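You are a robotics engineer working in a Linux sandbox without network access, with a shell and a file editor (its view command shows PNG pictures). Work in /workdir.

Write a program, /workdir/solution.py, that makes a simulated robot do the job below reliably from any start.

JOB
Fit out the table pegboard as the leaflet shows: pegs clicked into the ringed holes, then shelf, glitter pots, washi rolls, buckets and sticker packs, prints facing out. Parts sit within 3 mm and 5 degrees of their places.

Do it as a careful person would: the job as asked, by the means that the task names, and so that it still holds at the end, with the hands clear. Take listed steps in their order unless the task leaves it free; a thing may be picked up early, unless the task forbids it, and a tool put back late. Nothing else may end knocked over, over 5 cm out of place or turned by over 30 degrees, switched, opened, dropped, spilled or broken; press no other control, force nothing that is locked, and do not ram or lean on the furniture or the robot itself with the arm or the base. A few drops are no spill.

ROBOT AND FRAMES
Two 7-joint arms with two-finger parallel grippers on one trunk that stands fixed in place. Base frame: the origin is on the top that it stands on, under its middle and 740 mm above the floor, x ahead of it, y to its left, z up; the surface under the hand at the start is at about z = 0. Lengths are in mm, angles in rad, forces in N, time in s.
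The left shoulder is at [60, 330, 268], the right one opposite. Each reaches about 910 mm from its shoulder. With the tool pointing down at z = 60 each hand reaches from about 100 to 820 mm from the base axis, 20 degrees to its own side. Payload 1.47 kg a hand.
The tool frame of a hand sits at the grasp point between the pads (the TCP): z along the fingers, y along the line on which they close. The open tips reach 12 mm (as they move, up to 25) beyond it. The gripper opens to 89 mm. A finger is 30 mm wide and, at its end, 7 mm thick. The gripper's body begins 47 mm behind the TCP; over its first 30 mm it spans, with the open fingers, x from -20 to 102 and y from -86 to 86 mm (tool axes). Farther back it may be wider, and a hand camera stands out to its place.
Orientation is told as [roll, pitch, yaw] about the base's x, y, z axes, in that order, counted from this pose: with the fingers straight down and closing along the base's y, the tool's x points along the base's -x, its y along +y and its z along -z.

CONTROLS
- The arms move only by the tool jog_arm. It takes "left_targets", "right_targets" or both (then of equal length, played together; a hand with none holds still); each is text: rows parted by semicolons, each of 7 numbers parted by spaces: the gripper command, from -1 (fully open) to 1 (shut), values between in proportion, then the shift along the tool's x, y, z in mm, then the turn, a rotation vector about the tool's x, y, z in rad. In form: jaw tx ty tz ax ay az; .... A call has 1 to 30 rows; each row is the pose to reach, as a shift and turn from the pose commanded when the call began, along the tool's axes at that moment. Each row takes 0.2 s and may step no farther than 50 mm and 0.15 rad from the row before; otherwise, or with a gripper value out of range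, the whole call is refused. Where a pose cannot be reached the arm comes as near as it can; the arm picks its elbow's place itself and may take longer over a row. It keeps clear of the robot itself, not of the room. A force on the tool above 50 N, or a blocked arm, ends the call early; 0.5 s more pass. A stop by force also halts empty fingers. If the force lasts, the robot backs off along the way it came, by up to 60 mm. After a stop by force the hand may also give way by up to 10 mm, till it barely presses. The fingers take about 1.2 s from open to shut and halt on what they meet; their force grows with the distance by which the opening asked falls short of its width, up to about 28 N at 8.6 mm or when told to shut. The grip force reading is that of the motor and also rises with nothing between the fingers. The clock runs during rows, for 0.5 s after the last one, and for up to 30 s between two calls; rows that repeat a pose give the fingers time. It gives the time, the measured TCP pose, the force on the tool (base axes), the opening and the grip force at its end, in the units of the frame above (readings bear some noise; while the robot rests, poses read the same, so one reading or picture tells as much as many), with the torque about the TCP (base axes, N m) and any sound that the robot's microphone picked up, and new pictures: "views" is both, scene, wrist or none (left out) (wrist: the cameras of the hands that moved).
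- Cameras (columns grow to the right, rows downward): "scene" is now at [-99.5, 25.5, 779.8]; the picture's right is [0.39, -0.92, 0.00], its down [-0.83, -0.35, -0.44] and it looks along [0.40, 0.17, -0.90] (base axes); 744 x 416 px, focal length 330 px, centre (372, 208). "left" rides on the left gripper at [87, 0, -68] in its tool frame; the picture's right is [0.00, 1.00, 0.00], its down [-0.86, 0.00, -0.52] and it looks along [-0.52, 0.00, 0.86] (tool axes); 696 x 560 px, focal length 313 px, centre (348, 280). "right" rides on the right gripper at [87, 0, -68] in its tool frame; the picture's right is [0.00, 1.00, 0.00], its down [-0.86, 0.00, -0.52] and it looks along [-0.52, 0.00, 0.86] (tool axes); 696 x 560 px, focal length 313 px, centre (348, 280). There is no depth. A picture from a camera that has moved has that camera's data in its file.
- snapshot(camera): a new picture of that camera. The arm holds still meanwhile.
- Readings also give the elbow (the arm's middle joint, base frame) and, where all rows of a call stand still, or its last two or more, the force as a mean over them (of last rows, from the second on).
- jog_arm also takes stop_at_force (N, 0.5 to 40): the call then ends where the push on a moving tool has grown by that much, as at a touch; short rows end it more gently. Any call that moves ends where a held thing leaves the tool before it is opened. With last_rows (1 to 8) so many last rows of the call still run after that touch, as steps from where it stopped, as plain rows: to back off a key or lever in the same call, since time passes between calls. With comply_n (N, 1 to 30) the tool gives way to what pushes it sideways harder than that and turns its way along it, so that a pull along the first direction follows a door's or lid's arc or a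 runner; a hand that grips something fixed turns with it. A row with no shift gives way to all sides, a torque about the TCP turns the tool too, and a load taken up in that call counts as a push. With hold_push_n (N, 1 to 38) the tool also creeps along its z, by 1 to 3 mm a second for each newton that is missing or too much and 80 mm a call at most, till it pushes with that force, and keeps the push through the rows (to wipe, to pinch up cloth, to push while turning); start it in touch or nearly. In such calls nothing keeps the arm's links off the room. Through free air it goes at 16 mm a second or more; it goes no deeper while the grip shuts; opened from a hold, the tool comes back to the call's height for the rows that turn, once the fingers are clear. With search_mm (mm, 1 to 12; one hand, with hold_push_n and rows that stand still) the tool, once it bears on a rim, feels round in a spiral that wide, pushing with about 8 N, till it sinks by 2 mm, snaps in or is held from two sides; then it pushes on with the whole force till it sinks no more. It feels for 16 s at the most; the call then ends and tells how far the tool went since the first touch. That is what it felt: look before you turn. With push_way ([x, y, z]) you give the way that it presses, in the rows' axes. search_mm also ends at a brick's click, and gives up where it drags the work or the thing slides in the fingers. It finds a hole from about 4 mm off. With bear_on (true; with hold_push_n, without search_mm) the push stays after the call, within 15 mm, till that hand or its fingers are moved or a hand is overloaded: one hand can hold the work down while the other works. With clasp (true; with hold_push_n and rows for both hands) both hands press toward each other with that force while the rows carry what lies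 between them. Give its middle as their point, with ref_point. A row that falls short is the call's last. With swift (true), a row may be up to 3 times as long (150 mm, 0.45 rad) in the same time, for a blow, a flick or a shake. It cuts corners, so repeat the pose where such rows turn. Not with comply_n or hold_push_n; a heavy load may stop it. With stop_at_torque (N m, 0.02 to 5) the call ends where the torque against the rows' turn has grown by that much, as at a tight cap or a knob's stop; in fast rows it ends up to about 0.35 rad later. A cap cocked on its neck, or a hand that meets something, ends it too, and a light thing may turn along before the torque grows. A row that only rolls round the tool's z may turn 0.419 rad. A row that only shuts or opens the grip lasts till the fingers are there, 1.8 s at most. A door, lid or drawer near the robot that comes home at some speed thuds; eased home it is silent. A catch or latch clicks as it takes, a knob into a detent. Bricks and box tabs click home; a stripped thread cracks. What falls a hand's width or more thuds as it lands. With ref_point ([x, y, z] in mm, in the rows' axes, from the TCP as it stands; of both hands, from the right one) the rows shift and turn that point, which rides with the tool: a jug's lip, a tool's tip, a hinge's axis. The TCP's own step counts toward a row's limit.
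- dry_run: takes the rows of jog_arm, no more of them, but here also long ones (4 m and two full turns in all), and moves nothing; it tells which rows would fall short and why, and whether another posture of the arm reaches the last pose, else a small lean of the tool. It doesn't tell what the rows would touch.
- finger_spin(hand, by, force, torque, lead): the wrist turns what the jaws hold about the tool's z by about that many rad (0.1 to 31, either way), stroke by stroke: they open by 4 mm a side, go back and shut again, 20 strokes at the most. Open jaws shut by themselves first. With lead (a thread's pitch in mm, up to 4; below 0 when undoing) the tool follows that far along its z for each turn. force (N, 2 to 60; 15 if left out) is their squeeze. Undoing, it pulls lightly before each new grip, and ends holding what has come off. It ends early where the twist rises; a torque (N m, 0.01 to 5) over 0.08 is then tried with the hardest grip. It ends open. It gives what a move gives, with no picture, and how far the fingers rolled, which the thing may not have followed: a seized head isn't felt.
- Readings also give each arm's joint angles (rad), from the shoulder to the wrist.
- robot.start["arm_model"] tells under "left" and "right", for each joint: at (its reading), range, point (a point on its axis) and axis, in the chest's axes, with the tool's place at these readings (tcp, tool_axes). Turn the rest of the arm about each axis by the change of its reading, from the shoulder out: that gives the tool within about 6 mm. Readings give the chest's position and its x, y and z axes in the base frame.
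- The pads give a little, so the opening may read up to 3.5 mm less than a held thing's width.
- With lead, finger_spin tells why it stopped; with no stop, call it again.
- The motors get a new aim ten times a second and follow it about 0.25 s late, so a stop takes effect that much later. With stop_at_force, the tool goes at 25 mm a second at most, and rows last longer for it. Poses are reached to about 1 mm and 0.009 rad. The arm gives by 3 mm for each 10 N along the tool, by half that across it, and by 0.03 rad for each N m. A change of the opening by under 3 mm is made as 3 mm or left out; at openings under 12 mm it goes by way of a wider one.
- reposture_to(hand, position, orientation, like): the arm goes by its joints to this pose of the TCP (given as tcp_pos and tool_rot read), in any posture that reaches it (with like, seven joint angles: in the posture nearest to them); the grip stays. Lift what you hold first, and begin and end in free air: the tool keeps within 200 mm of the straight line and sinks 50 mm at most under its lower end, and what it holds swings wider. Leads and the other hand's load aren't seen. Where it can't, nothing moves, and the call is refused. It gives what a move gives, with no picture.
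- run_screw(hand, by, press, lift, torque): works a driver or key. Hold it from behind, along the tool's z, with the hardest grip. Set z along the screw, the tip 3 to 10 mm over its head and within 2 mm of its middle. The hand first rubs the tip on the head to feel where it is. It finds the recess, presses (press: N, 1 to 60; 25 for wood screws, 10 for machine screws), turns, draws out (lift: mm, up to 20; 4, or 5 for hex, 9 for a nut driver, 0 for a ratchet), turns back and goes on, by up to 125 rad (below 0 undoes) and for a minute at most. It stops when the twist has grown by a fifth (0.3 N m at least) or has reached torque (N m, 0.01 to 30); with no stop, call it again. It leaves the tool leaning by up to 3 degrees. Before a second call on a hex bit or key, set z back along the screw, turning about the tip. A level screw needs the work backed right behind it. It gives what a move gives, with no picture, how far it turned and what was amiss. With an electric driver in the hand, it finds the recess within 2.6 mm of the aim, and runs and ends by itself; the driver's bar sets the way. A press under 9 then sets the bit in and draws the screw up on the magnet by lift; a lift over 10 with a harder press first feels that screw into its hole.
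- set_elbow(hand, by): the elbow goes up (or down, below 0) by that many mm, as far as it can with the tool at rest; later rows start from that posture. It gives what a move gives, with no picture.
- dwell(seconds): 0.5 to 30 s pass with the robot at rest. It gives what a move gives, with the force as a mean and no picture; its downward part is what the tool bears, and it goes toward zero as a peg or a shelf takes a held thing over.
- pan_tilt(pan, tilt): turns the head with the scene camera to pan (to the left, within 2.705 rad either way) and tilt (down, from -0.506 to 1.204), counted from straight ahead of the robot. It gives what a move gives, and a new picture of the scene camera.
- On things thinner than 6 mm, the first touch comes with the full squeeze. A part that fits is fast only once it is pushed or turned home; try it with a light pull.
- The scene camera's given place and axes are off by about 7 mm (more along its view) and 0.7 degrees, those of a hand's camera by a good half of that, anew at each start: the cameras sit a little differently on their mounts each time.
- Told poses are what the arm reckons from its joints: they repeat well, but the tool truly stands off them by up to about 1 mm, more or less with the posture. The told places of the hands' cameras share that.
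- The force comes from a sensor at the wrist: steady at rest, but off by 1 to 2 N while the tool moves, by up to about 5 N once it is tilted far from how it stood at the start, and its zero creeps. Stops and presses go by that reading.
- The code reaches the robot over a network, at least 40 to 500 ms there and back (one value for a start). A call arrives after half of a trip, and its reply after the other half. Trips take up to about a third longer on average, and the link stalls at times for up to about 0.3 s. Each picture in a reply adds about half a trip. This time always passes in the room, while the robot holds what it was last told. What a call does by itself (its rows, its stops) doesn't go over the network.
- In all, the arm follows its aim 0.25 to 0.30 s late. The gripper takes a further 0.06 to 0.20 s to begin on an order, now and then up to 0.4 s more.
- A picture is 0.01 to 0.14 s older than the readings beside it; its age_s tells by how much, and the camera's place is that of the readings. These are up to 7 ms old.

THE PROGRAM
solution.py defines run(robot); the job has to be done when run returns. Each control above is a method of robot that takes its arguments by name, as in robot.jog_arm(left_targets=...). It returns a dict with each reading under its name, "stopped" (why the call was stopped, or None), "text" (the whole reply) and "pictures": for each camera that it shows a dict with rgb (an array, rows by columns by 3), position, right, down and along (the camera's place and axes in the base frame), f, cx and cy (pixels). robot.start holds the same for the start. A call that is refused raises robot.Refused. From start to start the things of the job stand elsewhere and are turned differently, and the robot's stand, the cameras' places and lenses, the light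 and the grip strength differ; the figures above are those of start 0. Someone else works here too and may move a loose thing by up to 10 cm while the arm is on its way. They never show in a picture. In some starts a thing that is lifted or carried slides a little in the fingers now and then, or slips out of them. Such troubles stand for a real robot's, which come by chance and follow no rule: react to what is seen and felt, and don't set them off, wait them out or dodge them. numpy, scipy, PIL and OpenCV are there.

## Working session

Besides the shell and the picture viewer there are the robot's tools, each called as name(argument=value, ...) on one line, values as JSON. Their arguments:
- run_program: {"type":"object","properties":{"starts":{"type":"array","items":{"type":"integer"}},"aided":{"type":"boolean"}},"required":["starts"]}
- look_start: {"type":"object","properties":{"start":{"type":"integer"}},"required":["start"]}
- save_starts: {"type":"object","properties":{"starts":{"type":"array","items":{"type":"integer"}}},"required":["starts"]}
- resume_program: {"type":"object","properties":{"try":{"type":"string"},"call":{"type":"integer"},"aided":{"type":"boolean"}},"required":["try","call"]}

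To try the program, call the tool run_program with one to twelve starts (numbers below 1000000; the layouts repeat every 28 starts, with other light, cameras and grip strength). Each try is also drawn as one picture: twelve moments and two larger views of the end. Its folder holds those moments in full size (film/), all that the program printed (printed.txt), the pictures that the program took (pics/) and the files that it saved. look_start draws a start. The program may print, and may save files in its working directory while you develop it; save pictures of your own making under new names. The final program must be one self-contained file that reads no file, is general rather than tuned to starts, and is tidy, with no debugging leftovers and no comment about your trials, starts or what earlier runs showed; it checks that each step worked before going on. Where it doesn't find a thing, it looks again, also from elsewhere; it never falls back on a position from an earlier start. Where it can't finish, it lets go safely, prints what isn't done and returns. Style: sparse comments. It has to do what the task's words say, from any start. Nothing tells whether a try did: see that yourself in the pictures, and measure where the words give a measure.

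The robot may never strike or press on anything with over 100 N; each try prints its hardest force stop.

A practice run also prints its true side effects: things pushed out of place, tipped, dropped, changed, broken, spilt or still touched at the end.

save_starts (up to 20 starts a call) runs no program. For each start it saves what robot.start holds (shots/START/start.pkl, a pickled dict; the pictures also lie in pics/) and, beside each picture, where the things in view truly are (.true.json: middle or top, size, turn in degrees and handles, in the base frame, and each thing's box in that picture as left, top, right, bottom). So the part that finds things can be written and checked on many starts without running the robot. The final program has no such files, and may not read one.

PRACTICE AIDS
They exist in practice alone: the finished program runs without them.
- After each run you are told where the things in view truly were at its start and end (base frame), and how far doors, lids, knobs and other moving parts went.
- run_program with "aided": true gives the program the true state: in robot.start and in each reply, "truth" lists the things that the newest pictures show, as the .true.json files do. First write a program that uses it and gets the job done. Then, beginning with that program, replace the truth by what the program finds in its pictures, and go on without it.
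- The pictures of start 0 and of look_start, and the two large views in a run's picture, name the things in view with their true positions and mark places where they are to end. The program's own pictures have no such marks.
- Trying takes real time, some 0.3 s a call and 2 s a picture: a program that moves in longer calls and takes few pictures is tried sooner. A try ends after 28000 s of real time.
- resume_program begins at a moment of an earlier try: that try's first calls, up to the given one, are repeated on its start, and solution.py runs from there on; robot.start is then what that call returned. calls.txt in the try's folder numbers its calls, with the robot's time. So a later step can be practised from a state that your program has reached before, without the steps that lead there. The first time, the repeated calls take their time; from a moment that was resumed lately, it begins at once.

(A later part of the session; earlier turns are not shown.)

View /workdir/tmp/m0.png

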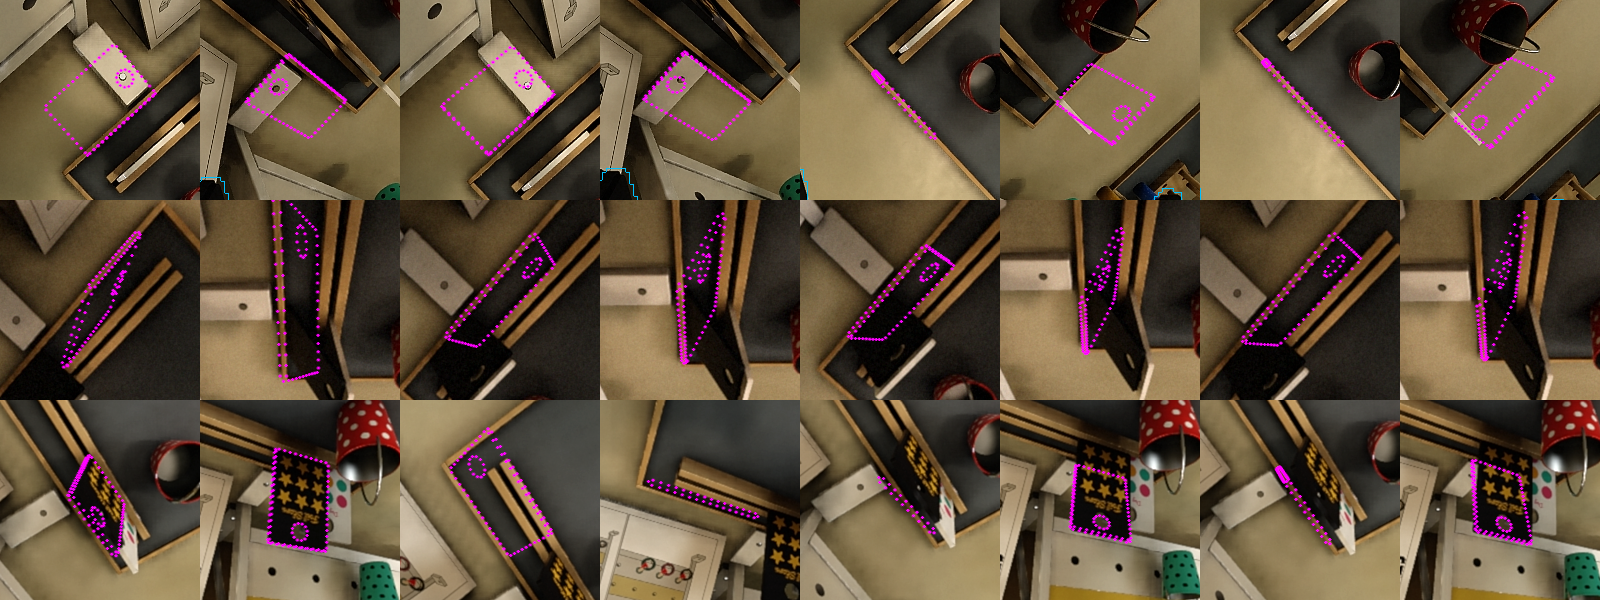

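```bash
cd /workdir && wc -l parts/*.py dev/*.py && ls
```

```text
   104 parts/10_geom.py
   193 parts/20_arm.py
   327 parts/30_rig.py
   131 parts/40_shapes.py
   177 parts/45_kinds.py
   294 parts/50_sight.py
   182 parts/60_eyes.py
   248 parts/70_stock.py
   166 parts/75_hunt.py
   203 parts/80_plan.py
   414 parts/90_job.py
    47 dev/common.py
    18 dev/drop.py
    37 dev/e1.py
    42 dev/e2.py
    27 dev/e3.py
    23 dev/e4.py
    18 dev/e5.py
    32 dev/e6.py
    21 dev/e7.py
    99 dev/j.py
    40 dev/short.py
  2843 total
__pycache__
build.sh
dev
log.txt
parts
pics
runs
shots
solution.py
start0
tmp
```

```bash
cd /workdir && cat parts/10_geom.py parts/20_arm.py
```

```text
"""Fits out the table pegboard: pegs, shelf, glitter pots, washi rolls, buckets and sticker packs."""
import copy
import itertools
import warnings
from collections import namedtuple
from functools import partial

import cv2
import numpy as np
from scipy.optimize import least_squares
from scipy.spatial.transform import Rotation

HANDS = ("left", "right")
OTHER = {"left": "right", "right": "left"}
SIDE = {"left": 1.0, "right": -1.0}
X, Y, Z = np.eye(3)
DEG = np.pi / 180
norm = np.linalg.norm


class Trouble(Exception):
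    """A step did not work; it may be tried again."""


class Refusal(Trouble):
    pass


class Impasse(Trouble):
    """It is no use to try again before other parts are out of the way."""


# ---------------------------------------------------------------- poses (4 x 4, mm)

def unit(v):
    return np.asarray(v, float) / (norm(v, axis=-1, keepdims=True) + 1e-12)


def heading(angle):
    return np.array([np.cos(angle), np.sin(angle), 0.0])


def shift(v):
    T = np.eye(4)
    T[:3, 3] = v
    return T


def turn(rotvec):
    T = np.eye(4)
    T[:3, :3] = cv2.Rodrigues(np.array(rotvec, float))[0]
    return T


def frame(origin, z, x):
    z = unit(z)
    x = unit(x - z * np.dot(x, z))
    T = shift(origin)
    T[:3, :3] = np.stack([x, np.cross(z, x), z], 1)
    return T


def inv(T):
    out = np.eye(4)
    out[:3, :3] = T[:3, :3].T
    out[:3, 3] = -T[:3, :3].T @ T[:3, 3]
    return out


def apply(T, points):
    return np.asarray(points, float) @ np.swapaxes(T[..., :3, :3], -1, -2) + (T[..., None, :3, 3] if T.ndim > 2 else T[:3, 3])


def rotvec_of(T):
    return Rotation.from_matrix(T[..., :3, :3]).as_rotvec()


def angle_between(a, b):
    return float(np.arccos(np.clip(np.dot(unit(a), unit(b)), -1, 1)))


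def gap(A, B):
    return float(norm(A[:3, 3] - B[:3, 3])), float(norm(rotvec_of(inv(A) @ B)))


def blend(A, B, s):
    T = A @ turn(rotvec_of(inv(A) @ B) * s)
    T[:3, 3] = A[:3, 3] * (1 - s) + B[:3, 3] * s
    return T


def line(poses, step=12.0, twist=0.08):
    out = [poses[0]]
    for A, B in zip(poses, poses[1:]):
        d, a = gap(A, B)
        n = max(1, int(np.ceil(max(d / step, a / twist))))
        out += [blend(A, B, (i + 1) / n) for i in range(n)]
    return np.array(out)


def wrap(angle, period=2 * np.pi):
    return (angle + period / 2) % period - period / 2


# ---------------------------------------------------------------- arm model

SHOULDER = {h: np.array([60.0, 330.0 * SIDE[h], 268.0]) for h in HANDS}
JOINT_SIGN = {"left": np.array([-1.0, 1, -1, 1, -1, 1, -1]), "right": np.ones(7)}
JOINT_LOW = np.array([-3.054, -2.024, -3.054, -0.052, -3.054, -1.0, -3.054])
JOINT_HIGH = np.array([3.054, 2.059, 3.054, 2.96, 3.054, 3.106, 3.054])
UPPER_ARM, FOREARM, WRIST = np.array([[52.5, 0, 293.0], [-77.5, 0, 342.5], [-76.0, 0, 246.8]])
FLANGE = np.diag([-1.0, -1.0, 1.0])
FULL_OPEN = 89.0

UPPER_BALLS = np.array([[0, 0, 90, 62], [0, 0, 170, 60], [20, 0, 235, 66], [52.5, 0, 293, 82]], float)
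KEEP_OUT = np.array([[52.5 * f, 0, 293 * f, 124] for f in np.linspace(0, 1, 6)])
FORE_BALLS = np.array([[-55, 0, 65, 64], [-77.5, 0, 135, 54], [-77.5, 0, 190, 54], [-77.5, 0, 245, 62],
                       [-77.5, 0, 295, 68], [-77.5, 0, 342.5, 70]], float)
WRIST_BALLS = np.array([[-38, 0, 0, 52], [-76, 0, 0, 52], [-76, 0, 45, 52], [-76, 0, 80, 48]], float)


def about(axis, angle):
    angle = np.asarray(angle, float)
    i, j = (axis + 1) % 3, (axis + 2) % 3
    R = np.zeros(angle.shape + (3, 3))
    R[..., axis, axis] = 1
    R[..., i, i] = R[..., j, j] = np.cos(angle)
    R[..., j, i] = np.sin(angle)
    R[..., i, j] = -np.sin(angle)
    return R


def links(hand, q):
    """Frames of the upper arm, forearm, wrist and tool."""
    q = np.asarray(q, float) * JOINT_SIGN[hand]
    F = np.zeros((4,) + q.shape[:-1] + (4, 4))
    F[..., 3, 3] = 1
    R, P = F[..., :3, :3], F[..., :3, 3]
    R[0] = about(2, q[..., 0]) @ about(1, q[..., 1]) @ about(2, q[..., 2])
    R[1] = R[0] @ about(1, q[..., 3])
    R[2] = R[1] @ about(2, q[..., 4]) @ about(1, q[..., 5])
    R[3] = R[2] @ about(2, q[..., 6]) @ FLANGE
    P[0] = SHOULDER[hand]
    for i, link in enumerate((UPPER_ARM, FOREARM, WRIST)):
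        P[i + 1] = P[i] + R[i] @ link
    return F


def jacobian(hand, Q):
    F = links(hand, Q)
    R, P = F[..., :3, :3], F[..., :3, 3]
    second = about(2, Q[:, 0] * JOINT_SIGN[hand][0])[:, :, 1]
    axes = np.stack([second * 0 + Z, second, R[0, :, :, 2], R[0, :, :, 1], R[1, :, :, 2], R[2, :, :, 1], R[2, :, :, 2]], 1)
    axes = axes * JOINT_SIGN[hand][:, None]
    lever = P[3][:, None] - np.swapaxes(P[[0, 0, 0, 1, 2, 2, 3]], 0, 1)
    return np.swapaxes(np.concatenate([np.cross(axes, lever) / 1000, axes], 2), 1, 2), F[3]


def nimbleness(hand, Q):
    """Zero for a posture in which there is a way that the tool can't move."""
    J = jacobian(hand, Q)[0]
    return np.sqrt(np.maximum(np.linalg.eigvalsh(J @ np.swapaxes(J, 1, 2))[:, 0], 0))


def unlike(hand, a, b):
    """About the angle by which two postures differ; joints that stand in line may make up for each other."""
    return norm((links(hand, a) - links(hand, b))[:3, ..., :3, :3], axis=(-1, -2)).max(0) / np.sqrt(2)


def joint_room(Q):
    return np.minimum(Q - JOINT_LOW, JOINT_HIGH - Q).min(-1)


def postures(hand, T, count=60):
    """Joint angles that reach T, sampled over the last joint."""
    q7 = np.linspace(JOINT_LOW[6], JOINT_HIGH[6], count)
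    R6 = T[:3, :3] @ FLANGE @ about(2, -q7)
    reach = T[:3, 3] - R6 @ WRIST - SHOULDER[hand]
    a, b = norm(UPPER_ARM), norm(FOREARM)
    bend = ((reach ** 2).sum(1) - a * a - b * b) / (2 * a * b)
    q4 = np.arccos(np.clip(bend, -1, 1)) + np.arcsin(UPPER_ARM[0] / a) - np.arcsin(FOREARM[0] / b)
    in4 = about(1, -q4) @ UPPER_ARM + FOREARM
    in6 = np.einsum("nji,nj->ni", R6, reach)
    sine = -in6[:, 1] / in4[:, 0]
    ok = (abs(bend) < 0.96) & (abs(sine) < 1)
    q7, R6, q4, in4, in6, sine = (v[ok] for v in (q7, R6, q4, in4, in6, sine))
    found = []
    for q5 in (np.arcsin(sine), wrap(np.pi - np.arcsin(sine))):
        q6 = wrap(np.arctan2(in4[:, 0] * np.cos(q5), in4[:, 2]) - np.arctan2(in6[:, 0], in6[:, 2]))
        R = R6 @ about(1, -q6) @ about(2, -q5) @ about(1, -q4)
        for s in (1, -1):
            found.append(np.stack([np.arctan2(s * R[:, 1, 2], s * R[:, 0, 2]), s * np.arccos(np.clip(R[:, 2, 2], -1, 1)),
                                   np.arctan2(s * R[:, 2, 1], -s * R[:, 2, 0]), q4, q5, q6, q7], 1))
    Q = np.vstack(found) * JOINT_SIGN[hand]
    return Q[joint_room(Q) > 0.1]


def follow(hand, Q, path):
    """Postures along a tool path when the joints move least, from each of Q, and how far each gets."""
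    Q, track, good = np.array(Q, float), [], []
    least = np.minimum(joint_room(Q) - 0.01, 0.06)
    for goal in path:
        ok = True
        for _ in range(2):
            J, T = jacobian(hand, Q)
            error = np.hstack([(goal[:3, 3] - T[:, :3, 3]) / 1000, rotvec_of(goal[:3, :3] @ np.swapaxes(T[:, :3, :3], 1, 2))])
            Jt = np.swapaxes(J, 1, 2)
            step = (Jt @ np.linalg.solve(J @ Jt + 1e-6 * np.eye(6), error[..., None]))[..., 0]
            Q = Q + np.clip(step, -0.5, 0.5)
            ok = ok & (abs(step).max(1) < 0.4)
        good.append(ok & (joint_room(Q) > least) & (norm(error[:, :3], axis=1) < 0.004) & (Q[:, 3] > 0.6))
        track.append(Q)
    return np.stack(track, 1), np.logical_and.accumulate(np.stack(good, 1), 1)


def fingertip(opening):
    return np.interp(opening, [40, 58, 75, 89], [25, 22, 17.5, 12])


def hand_balls(opening):
    """The gripper as balls (x, y, z, radius) in the tool frame."""
    tip, half = fingertip(opening), opening / 2
    knuckle = np.array([np.interp(opening, [0, 22, 58, 89], v) for v in ([43, 53, 67, 78], [-45, -50, -57, -67])])
    pivot = np.array([half + 9, tip - 45])
    balls = []
    for s in (1, -1):
        balls += [(x, s * (half + 3.5), tip - d, 3.5) for x in (-12, -6, 0, 6, 12) for d in (3, 9)]
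        balls += [(x, s * (half + 6.5), tip - d, 6.5) for x in (-9, 0, 9) for d in (17, 26, 35)]
        for f in (0, 0.35, 0.7, 1):
            y, z = pivot + (knuckle - pivot) * f
            balls += [(x, s * y, z, 9) for x in (-6, 6)]
        balls += [(x, s * y, -56, 10) for x in (-12, 7, 25) for y in (14, 42)]
        balls += [(6, s * 24, -78, 32), (2, s * 17, -110, 39), (0, s * 13, -140, 40)]
        balls += [(-49, s * 7, z, 16.5) for z in (-89, -108)]
    balls += [(92, 0, -78, 22.5), (70, 0, -92, 9), (55, 0, -102, 9)]
    return np.array(balls, float)


def placed(T, balls):
    centres = apply(T, balls[:, :3])
    return np.concatenate([centres, np.broadcast_to(balls[:, 3:], centres.shape[:-1] + (1,))], -1)


def arm_balls(F):
    return [placed(T, balls) for T, balls in zip(F, (UPPER_BALLS, FORE_BALLS, WRIST_BALLS))]


def ball_gap(a, b):
    return (norm(a[..., :, None, :3] - b[..., None, :, :3], axis=-1) - a[..., :, None, 3] - b[..., None, :, 3]).min((-1, -2))


def box(T, size):
    return T, np.array(size, float) / 2, False


def drum(T, diameter, height):
    return T, np.array([diameter, diameter, height], float) / 2, True


def clearance(balls, solids):
    """Least distance from a set of balls (or each of several sets) to boxes and drums."""
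    least = np.full(balls.shape[:-2], 200.0)
    low, high = (balls[..., :3] - balls[..., 3:]).reshape(-1, 3).min(0), (balls[..., :3] + balls[..., 3:]).reshape(-1, 3).max(0)
    for T, half, is_round in solids:
        extent = abs(T[:3, :3]) @ half + 60
        if (T[:3, 3] - extent > high).any() or (T[:3, 3] + extent < low).any():
            continue
        local = (balls[..., :3] - T[:3, 3]) @ T[:3, :3]
        a, b, c = local[..., 0], local[..., 1], abs(local[..., 2]) - half[2]
        if is_round:
            a = b = np.sqrt(a * a + b * b) - half[0]
            outside = np.maximum(a, 0) ** 2 + np.maximum(c, 0) ** 2
        else:
            a, b = abs(a) - half[0], abs(b) - half[1]
            outside = np.maximum(a, 0) ** 2 + np.maximum(b, 0) ** 2 + np.maximum(c, 0) ** 2
        distance = np.sqrt(outside) + np.minimum(np.maximum(np.maximum(a, b), c), 0)
        least = np.minimum(least, (distance - balls[..., 3]).min(-1))
    return least


def cast(origins, rays, solids, margin=0.0):
    """How far each ray goes before it meets one of the solids."""
    origins, rays = np.broadcast_arrays(origins, rays)
    depth = np.full(rays.shape[:-1], 1e4)
    for T, half, is_round in solids:
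        start, way, half = (origins - T[:3, 3]) @ T[:3, :3], rays @ T[:3, :3] + 1e-7, half + margin
        middle, span = -start / way, half / abs(way)
        if is_round:
            flat = (way[..., :2] ** 2).sum(-1, keepdims=True)
            middle[..., :2] = -(start * way)[..., :2].sum(-1, keepdims=True) / flat
            inside = half[0] ** 2 - ((start + way * middle)[..., :2] ** 2).sum(-1, keepdims=True)
            span[..., :2] = np.sqrt(np.maximum(inside, 0) / flat)
        near, far = np.maximum((middle - span).max(-1), 0), (middle + span).min(-1)
        depth = np.where(near < far, np.minimum(depth, near), depth)
    return depth
```

```bash
cd /workdir && cat parts/30_rig.py
```

```text
# ---------------------------------------------------------------- moving

LEVEL_TOOL = np.diag([-1.0, 1.0, -1.0])
COLUMN = {h: drum(shift(SHOULDER[h] * (1, 1, 0) + 165 * Z), 128, 330) for h in HANDS}
TRUNK = [drum(shift(150 * Z), 96, 300), box(shift((-85, 0, 530)), (230, 90, 660))]
TABLE = box(shift(-100 * Z), (4000, 4000, 200))
CLUTTER = box(shift(-50 * Z), (4000, 4000, 200))
PARK = {h: np.array([1.3 * SIDE[h], -0.15, 0, 1.55, 0, 1.7, 0]) * JOINT_SIGN[h] for h in HANDS}
JOINT_COST = np.array([1.0, 1.2, 0.9, 0.8, 0.6, 0.7, 0.35])
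JOINT_SPREAD = np.array([1.0, 0.8, 1.0, 0.8, 1.2, 1.0, 1.2])
JOINT_RANGE = np.maximum(JOINT_LOW + 0.12, [-9, -9, -9, 0.75, -9, -9, -9]), JOINT_HIGH - 0.12
ROOM, TIGHT, STRIDE, TWIST = 20.0, 14.0, 36.0, 0.12
BUMP = 10.0
NO_LOAD = np.zeros((0, 4))
HAND_BULK = np.array([[0, 0, -10, 25], [0, 0, -90, 55], [92, 0, -78, 30], [0, 0, -170, 60], [0, 0, -247, 70]], float)
Move = namedtuple("Move", "cost hand index path first last")


class Rig:
    """The robot together with a model of the room; plans and makes moves that keep clear."""

    def __init__(self, robot):
        self.robot = robot
        self.now = robot.start
        self.solids = {"floors": [TABLE]}
        self.asked = dict.fromkeys(HANDS, FULL_OPEN)
        self.load = dict.fromkeys(HANDS, NO_LOAD)
        self.over_table = None
        self.random = np.random.default_rng(0)
        self.clicks = 0

    def call(self, control, **arguments):
        try:
            reply = getattr(self.robot, control)(**arguments)
        except self.robot.Refused as refusal:
            raise Refusal(f"{control} was refused: {refusal}") from None
        self.now = {**self.now, **reply}
        self.clicks += "heard: snap" in reply.get("text", "")
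        return reply

    def tool(self, hand):
        T = shift(self.now[hand + "_tcp_pos"])
        T[:3, :3] = Rotation.from_euler("xyz", self.now[hand + "_tool_rot"]).as_matrix() @ LEVEL_TOOL
        return T

    def joints(self, hand):
        return np.array(self.now[hand + "_joint angles"])

    def opening(self, hand):
        return self.now[hand + "_opening"]

    def force(self, hand):
        return np.array(self.now[hand + "_contact_force"])

    def room(self, ignore=()):
        return [solid for name, group in self.solids.items() if name not in ignore for solid in group]

    def tool_balls(self, hand):
        return np.vstack([hand_balls(self.opening(hand)), self.load[hand]])

    def body(self, hand, q=None, balls=None):
        F = links(hand, self.joints(hand) if q is None else q)
        return np.vstack(arm_balls(F) + [placed(F[3], self.tool_balls(hand) if balls is None else balls)])

    def barred(self, hand, q=None, balls=None):
        """The room that an arm denies the other: the controller keeps a wide berth of the upper arm."""
        q = self.joints(hand) if q is None else q
        return np.vstack([self.body(hand, q, balls), placed(links(hand, q)[0], KEEP_OUT)])

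    def hand_room(self, poses, balls, ignore=()):
        """Clearance of the hand at each pose; it may come close to what things stand on."""
        balls = placed(np.asarray(poses), balls)
        room = clearance(balls, self.room((*ignore, "floors")) + TRUNK + list(COLUMN.values()))
        return np.where(clearance(balls, self.solids["floors"]) > 0.4, room, -50)

    def arm_room(self, hand, Q, balls, other=None):
        """Clearance of the links from the room, and of the whole arm from the rest of the robot and from singular postures."""
        F = links(hand, Q)
        upper, fore, wrist = arm_balls(F)
        tool = placed(F[3], balls)
        lower = np.concatenate([fore[..., 2:, :], wrist], -2)
        whole = np.concatenate([upper[..., 1:, :], fore, wrist], -2)
        least = np.minimum(clearance(whole, self.room() + TRUNK + [COLUMN[OTHER[hand]]]), clearance(fore, [CLUTTER]))
        least = np.minimum(least, np.minimum(clearance(lower, [COLUMN[hand]]) + 12, (nimbleness(hand, Q) - 0.03) * 600))
        least = np.minimum(least, ball_gap(np.concatenate([wrist, tool[..., ::2, :]], -2), upper) + 5)
        least = np.minimum(least, ball_gap(tool[..., ::2, :], fore[..., :4, :]) + 10)
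        other = self.barred(OTHER[hand]) if other is None else other
        mine = np.concatenate([whole, tool], -2)
        flat = mine.reshape(-1, 4)
        near = ((other[:, :3] > flat[:, :3].min(0) - 240) & (other[:, :3] < flat[:, :3].max(0) + 240)).all(1)
        if near.any():
            least = np.minimum(least, ball_gap(mine, other[near]) - 5)
        return least

    @staticmethod
    def strain(hand, Q, near):
        """How awkward each posture is, and how far from the posture near."""
        nimble, elbow = nimbleness(hand, Q), links(hand, Q)[1][:, 2, 3]
        return (0.35 * abs(Q - near) @ JOINT_COST + 6 * np.maximum(0.45 - joint_room(Q), 0) + 30 * np.maximum(0.08 - nimble, 0)
                + np.maximum(480 - elbow, 0) / 120 + 0.6 * np.maximum(abs(Q[:, [0, 2, 4]]) - 1.7, 0).sum(1))

    def posture(self, hand, path, balls, near, other=None):
        """(cost, first posture, last posture) of the best way for the arm to take the tool along a path."""
        path = line(path, 30, 0.12)
        Q = postures(hand, path[-1])
        if not len(Q):
            return None
        cost = self.strain(hand, Q, near)
        order = np.argsort(cost)[:40]
        room = self.arm_room(hand, Q[order], balls, other)
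        order, room = order[room > 5], room[room > 5]
        if not len(order):
            return None
        cost = cost[order] + np.maximum(30 - room, 0) / 20
        best = np.argsort(cost)[:8]
        tracks, ok = follow(hand, Q[order[best]], path[::-1])
        for track, c in zip(tracks[ok[:, -1]], cost[best][ok[:, -1]]):
            if self.arm_room(hand, track, balls, other).min() > 5:
                return c + 6 * max(0.3 - joint_room(track).min(), 0), track[-1], track[0]
        return None

    def rate(self, hand, paths, balls, margin, ignore=(), near=None, costs=0.0, other=None):
        """For each tool path what its tightness costs, and a guess of its whole cost; infinite where it won't do."""
        near = self.joints(hand) if near is None else near
        reach = norm(paths[..., :3, 3] - 247 * paths[..., :3, 2] - SHOULDER[hand], axis=-1)
        index = np.flatnonzero(((reach < 730) & (reach > 140)).all(1))
        tight, guess = np.full((2, len(paths)), np.inf)
        if len(index):
            room = self.hand_room(paths[index], balls, ignore).min(1)
            if other is not None:
                room[ball_gap(placed(paths[index, 0], HAND_BULK), other) < 0] = -50
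            tight[index] = np.where(room > margin, np.maximum(margin + 11 - room, 0) / 6 + np.maximum(3 - room, 0), np.inf)
        tight += costs
        for n in np.argsort(tight + np.maximum(reach.max(1) - 520, 0) / 100)[:min(70, np.isfinite(tight).sum())]:
            Q = postures(hand, paths[n, len(paths[n]) // 2], 30)
            if len(Q):
                guess[n] = tight[n] + self.strain(hand, Q, near).min()
        return tight, guess

    def choose(self, hand, paths, balls, margin, ignore=(), near=None, costs=0.0, other=None, tries=5):
        """The best of several tool paths: clear of the room and easy on the arm."""
        paths, near = np.asarray(paths), self.joints(hand) if near is None else near
        other = self.barred(OTHER[hand]) if other is None else other
        tight, guess = self.rate(hand, paths, balls, margin, ignore, near, costs, other)
        best, failures = None, 0
        for n in np.argsort(guess)[:np.isfinite(guess).sum()]:
            if failures > tries or best and guess[n] > best.cost - 0.15:
                break
            found = self.hand_room(line(paths[n]), balls, ignore).min() > margin and self.posture(hand, paths[n], balls, near, other)
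            if not found:
                failures += 1
            elif best is None or tight[n] + found[0] < best.cost:
                best = Move(tight[n] + found[0], hand, n, paths[n], *found[1:])
        return best

    def can_follow(self, hand, path, balls=None):
        track, ok = follow(hand, self.joints(hand)[None], line([self.tool(hand)] + list(path), 20))
        return bool(ok[0, -1]) and self.arm_room(hand, track[0], self.tool_balls(hand) if balls is None else balls).min() > 0

    def route(self, hand, goal):
        """A way to the posture goal; a load is carried low and over the table, if it can be."""
        for leeway in (0, 90, 1000) if len(self.load[hand]) else (1000,):
            way = self.connect(hand, goal, leeway)
            if way is not None:
                return way
        raise Trouble("no clear way for the arm")

    def connect(self, hand, goal, leeway):
        """A short clear way through joint space, in small steps: two trees grow from its ends till they meet."""
        start, balls, other = self.joints(hand), self.tool_balls(hand), self.barred(OTHER[hand])
        solids = self.room() + TRUNK + list(COLUMN.values())
        ends = links(hand, np.array([start, goal]))[3]
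        corners = np.vstack([ends[:, :3, 3] - 25, ends[:, :3, 3] + (25, 25, 70), self.over_table])

        def room(Q):
            T = links(hand, Q)[3]
            least = np.minimum(clearance(placed(T, balls), solids), self.arm_room(hand, Q, balls, other) + 10)
            inside = (T[:, :3, 3] > corners.min(0) - leeway) & (T[:, :3, 3] < corners.max(0) + leeway)
            return np.where(inside.all(1), least, -50)

        at_ends = np.minimum(room(np.array([start, goal])), ROOM) - 2
        grain = 0.05 if at_ends.min() > 10 else 0.025

        def reach(a, b):
            """The last clear posture on the line from a to b."""
            Q = np.linspace(a, b, int(abs(a - b) @ JOINT_COST / grain) + 2)
            need = np.minimum(ROOM, np.minimum(at_ends[0] + 25 * abs(Q - start) @ JOINT_COST, at_ends[1] + 25 * abs(Q - goal) @ JOINT_COST))
            for first in range(1, len(Q), 16):
                clear = room(Q[first:first + 16]) >= need[first:first + 16]
                if not clear.all():
                    return Q[max(first + np.argmin(clear) - 3, 0)]
            return b

        def grow(tree, target):
            branch = tree[np.argmin(norm((np.array([branch[-1] for branch in tree]) - target) * JOINT_COST, axis=1))]
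            tree.append(branch + [reach(branch[-1], target)])
            return tree[-1][-1]

        trees = [[[start]], [[goal]]]
        for tree, T in zip(trees, ends):
            for way in (Z, -T[:3, 2], Z - X, -X):
                track, ok = follow(hand, tree[0], [shift(unit(way) * d) @ T for d in range(25, 175, 25)])
                for q in track[ok][1::2]:
                    grow(tree, q)
        for n in range(400 if leeway > 100 else 200):
            target = start + (goal - start) * self.random.random() + self.random.normal(0, min(0.2 + n / 60, 1.1), 7) * JOINT_SPREAD
            node = grow(trees[n % 2], np.clip(target, *JOINT_RANGE)) if n else start
            if grow(trees[1 - n % 2], node) is node:
                break
        else:
            return None
        way = (trees[0][-1] if n else [start]) + trees[1][-1][::-1]
        for _ in range(40 * (len(way) > 2)):
            marks = np.r_[0, np.cumsum(norm(np.diff(way, axis=0) * JOINT_COST, axis=1))]
            cut = np.sort(np.clip(self.random.uniform(-0.2, 1.2, 2), 0, 1)) * marks[-1]
            a, b = np.array([np.interp(cut, marks, joint) for joint in np.transpose(way)]).T
            if norm((a - b) * JOINT_COST) < cut[1] - cut[0] - 0.05 and reach(a, b) is b:
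                way = [q for q, m in zip(way, marks) if m < cut[0]] + [a, b] + [q for q, m in zip(way, marks) if m > cut[1]]
        return np.vstack([self.steps(hand, a, b) for a, b in zip(way, way[1:]) if abs(a - b).max() > 1e-6] or [goal[None]])

    @staticmethod
    def steps(hand, a, b):
        T = links(hand, np.linspace(a, b, 13))[3]
        distance, angle = np.max([gap(A, B) for A, B in zip(T, T[1:])], 0) * 12
        return np.linspace(a, b, int(max(distance / STRIDE, angle / TWIST, abs(a - b).max() / 0.16)) + 2)[1:]

    def swing_elbow(self, hand, q):
        T = links(hand, q)[3]
        with warnings.catch_warnings():
            warnings.simplefilter("ignore")
            orientation = Rotation.from_matrix(T[:3, :3] @ LEVEL_TOOL).as_euler("xyz")
        self.call("reposture_to", hand=hand, position=T[:3, 3].tolist(), orientation=orientation.tolist(), like=q.tolist())

    def travel(self, hand, goal, end=None):
        """To the posture goal. The tool goes by rows; where the elbow strays from the plan it is set right."""
        balls, way, troubles = self.tool_balls(hand), self.route(hand, goal), 0
        while len(way):
            path = links(hand, way)[3]
            track, ok = (v[0] for v in follow(hand, self.joints(hand)[None], path))
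            stray = unlike(hand, track, way)
            ok &= (stray < 0.55) & (self.arm_room(hand, track, balls) > np.minimum(self.arm_room(hand, way, balls) - 4, 8))
            count = len(way) if ok.all() else int(np.argmin(ok))
            arrives = count == len(way) and stray[-1] < 0.25
            if count and not arrives:
                space = clearance(placed(path[:count], balls), self.room())
                count = int(np.argmax(np.minimum(space, 90) + 200 * stray[:count])) + 1
            if count == len(way) and end is not None:
                path[-1] = end
            if count:
                self.glide(hand, path[:count], 2 * arrives)
            if arrives:
                break
            try:
                self.swing_elbow(hand, way[max(count - 1, 0)])
                self.expect(hand, path[max(count - 1, 0)])
                astray = unlike(hand, self.joints(hand), way[max(count - 1, 0)]) > 0.3
            except Refusal:
                astray = True
            troubles += astray
            if troubles > 3:
                raise Trouble(f"the {hand} arm does not take the posture")
            way = self.route(hand, goal) if astray else way[max(count, 1):]

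    def glide(self, hand, path, rest):
        """Takes the tool along a path, briskly in the open and by feel where it is tight; it backs off from what it meets."""
        poses = np.array([self.tool(hand), *path])
        space = clearance(placed(poses, self.tool_balls(hand)), self.room())
        tight = np.minimum(space[:-1], space[1:]) < TIGHT
        for leg in np.split(np.arange(len(path)), np.flatnonzero(np.diff(tight)) + 1):
            pace = dict(step=15, stop_at_force=BUMP) if tight[leg[0]] else dict(step=STRIDE + 5)
            stopped = self.jog(hand, path[leg], rest=rest * (leg[-1] == len(path) - 1), **pace)
            if stopped and "force" in stopped or norm(self.force(hand)) > BUMP + 3:
                passed = np.argmin([distance + 100 * angle for distance, angle in map(partial(gap, self.tool(hand)), poses)])
                self.jog(hand, [poses[max(passed - 1, 0)]], step=8)
                raise Trouble(f"the {hand} hand touched something")
            if stopped or gap(self.tool(hand), path[leg[-1]])[0] > 20:
                break
        self.expect(hand, path[-1])

    def expect(self, hand, T):
        if not self.now["stopped"] and 4 < gap(self.tool(hand), T)[0] < 20:
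            self.jog(hand, [T], step=15, rest=1)
        distance, angle = gap(self.tool(hand), T)
        if self.now["stopped"] or distance > 6 or angle > 0.06:
            raise Trouble(f"the {hand} arm did not get through ({self.now['stopped']})")

    def parked(self, hand):
        return unlike(hand, self.joints(hand), PARK[hand]) < 0.35

    def park(self, hand):
        if not self.parked(hand):
            self.travel(hand, np.r_[PARK[hand][:6], np.clip(self.joints(hand)[6], -2.2, 2.2)])

    def make_way(self, hand):
        """Parks the other arm, and this one first if it blocks that."""
        try:
            self.park(OTHER[hand])
        except Trouble:
            self.park(hand)
            self.park(OTHER[hand])

    def jog(self, hand, path=(), opening=None, step=25.0, rest=0, **options):
        """Take the tool along straight lines through the poses of path, then rest for some rows."""
        if opening is not None:
            self.asked[hand] = float(np.clip(opening, 0, FULL_OPEN))
        jaw = 1 - 2 * self.asked[hand] / FULL_OPEN
        base = self.tool(hand)
        poses = list(line([base] + list(path), step, TWIST + 0.02)[1:])
        if poses and step > 20:
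            poses.insert(-1, blend(([base] + poses)[-2], poses[-1], 0.75))
        poses += (poses[-1:] or [base]) * max(rest, 0 if poses else 1)
        while poses:
            part, poses = [inv(base) @ T for T in poses[:30]], poses[30:]
            rows = ";".join(" ".join(f"{v:.4f}" for v in (jaw, *T[:3, 3], *rotvec_of(T))) for T in part)
            self.call("jog_arm", **{hand + "_targets": rows}, **options)
            base = base @ part[-1]
            if self.now["stopped"] or gap(self.tool(hand), base)[0] > 20:
                break
        return self.now["stopped"]

    def come_to_rest(self):
        for _ in range(4):
            before = [self.tool(hand) for hand in HANDS]
            self.call("dwell", seconds=0.5)
            if all(d < 0.25 and a < 0.0025 for d, a in map(gap, before, map(self.tool, HANDS))):
                break
```

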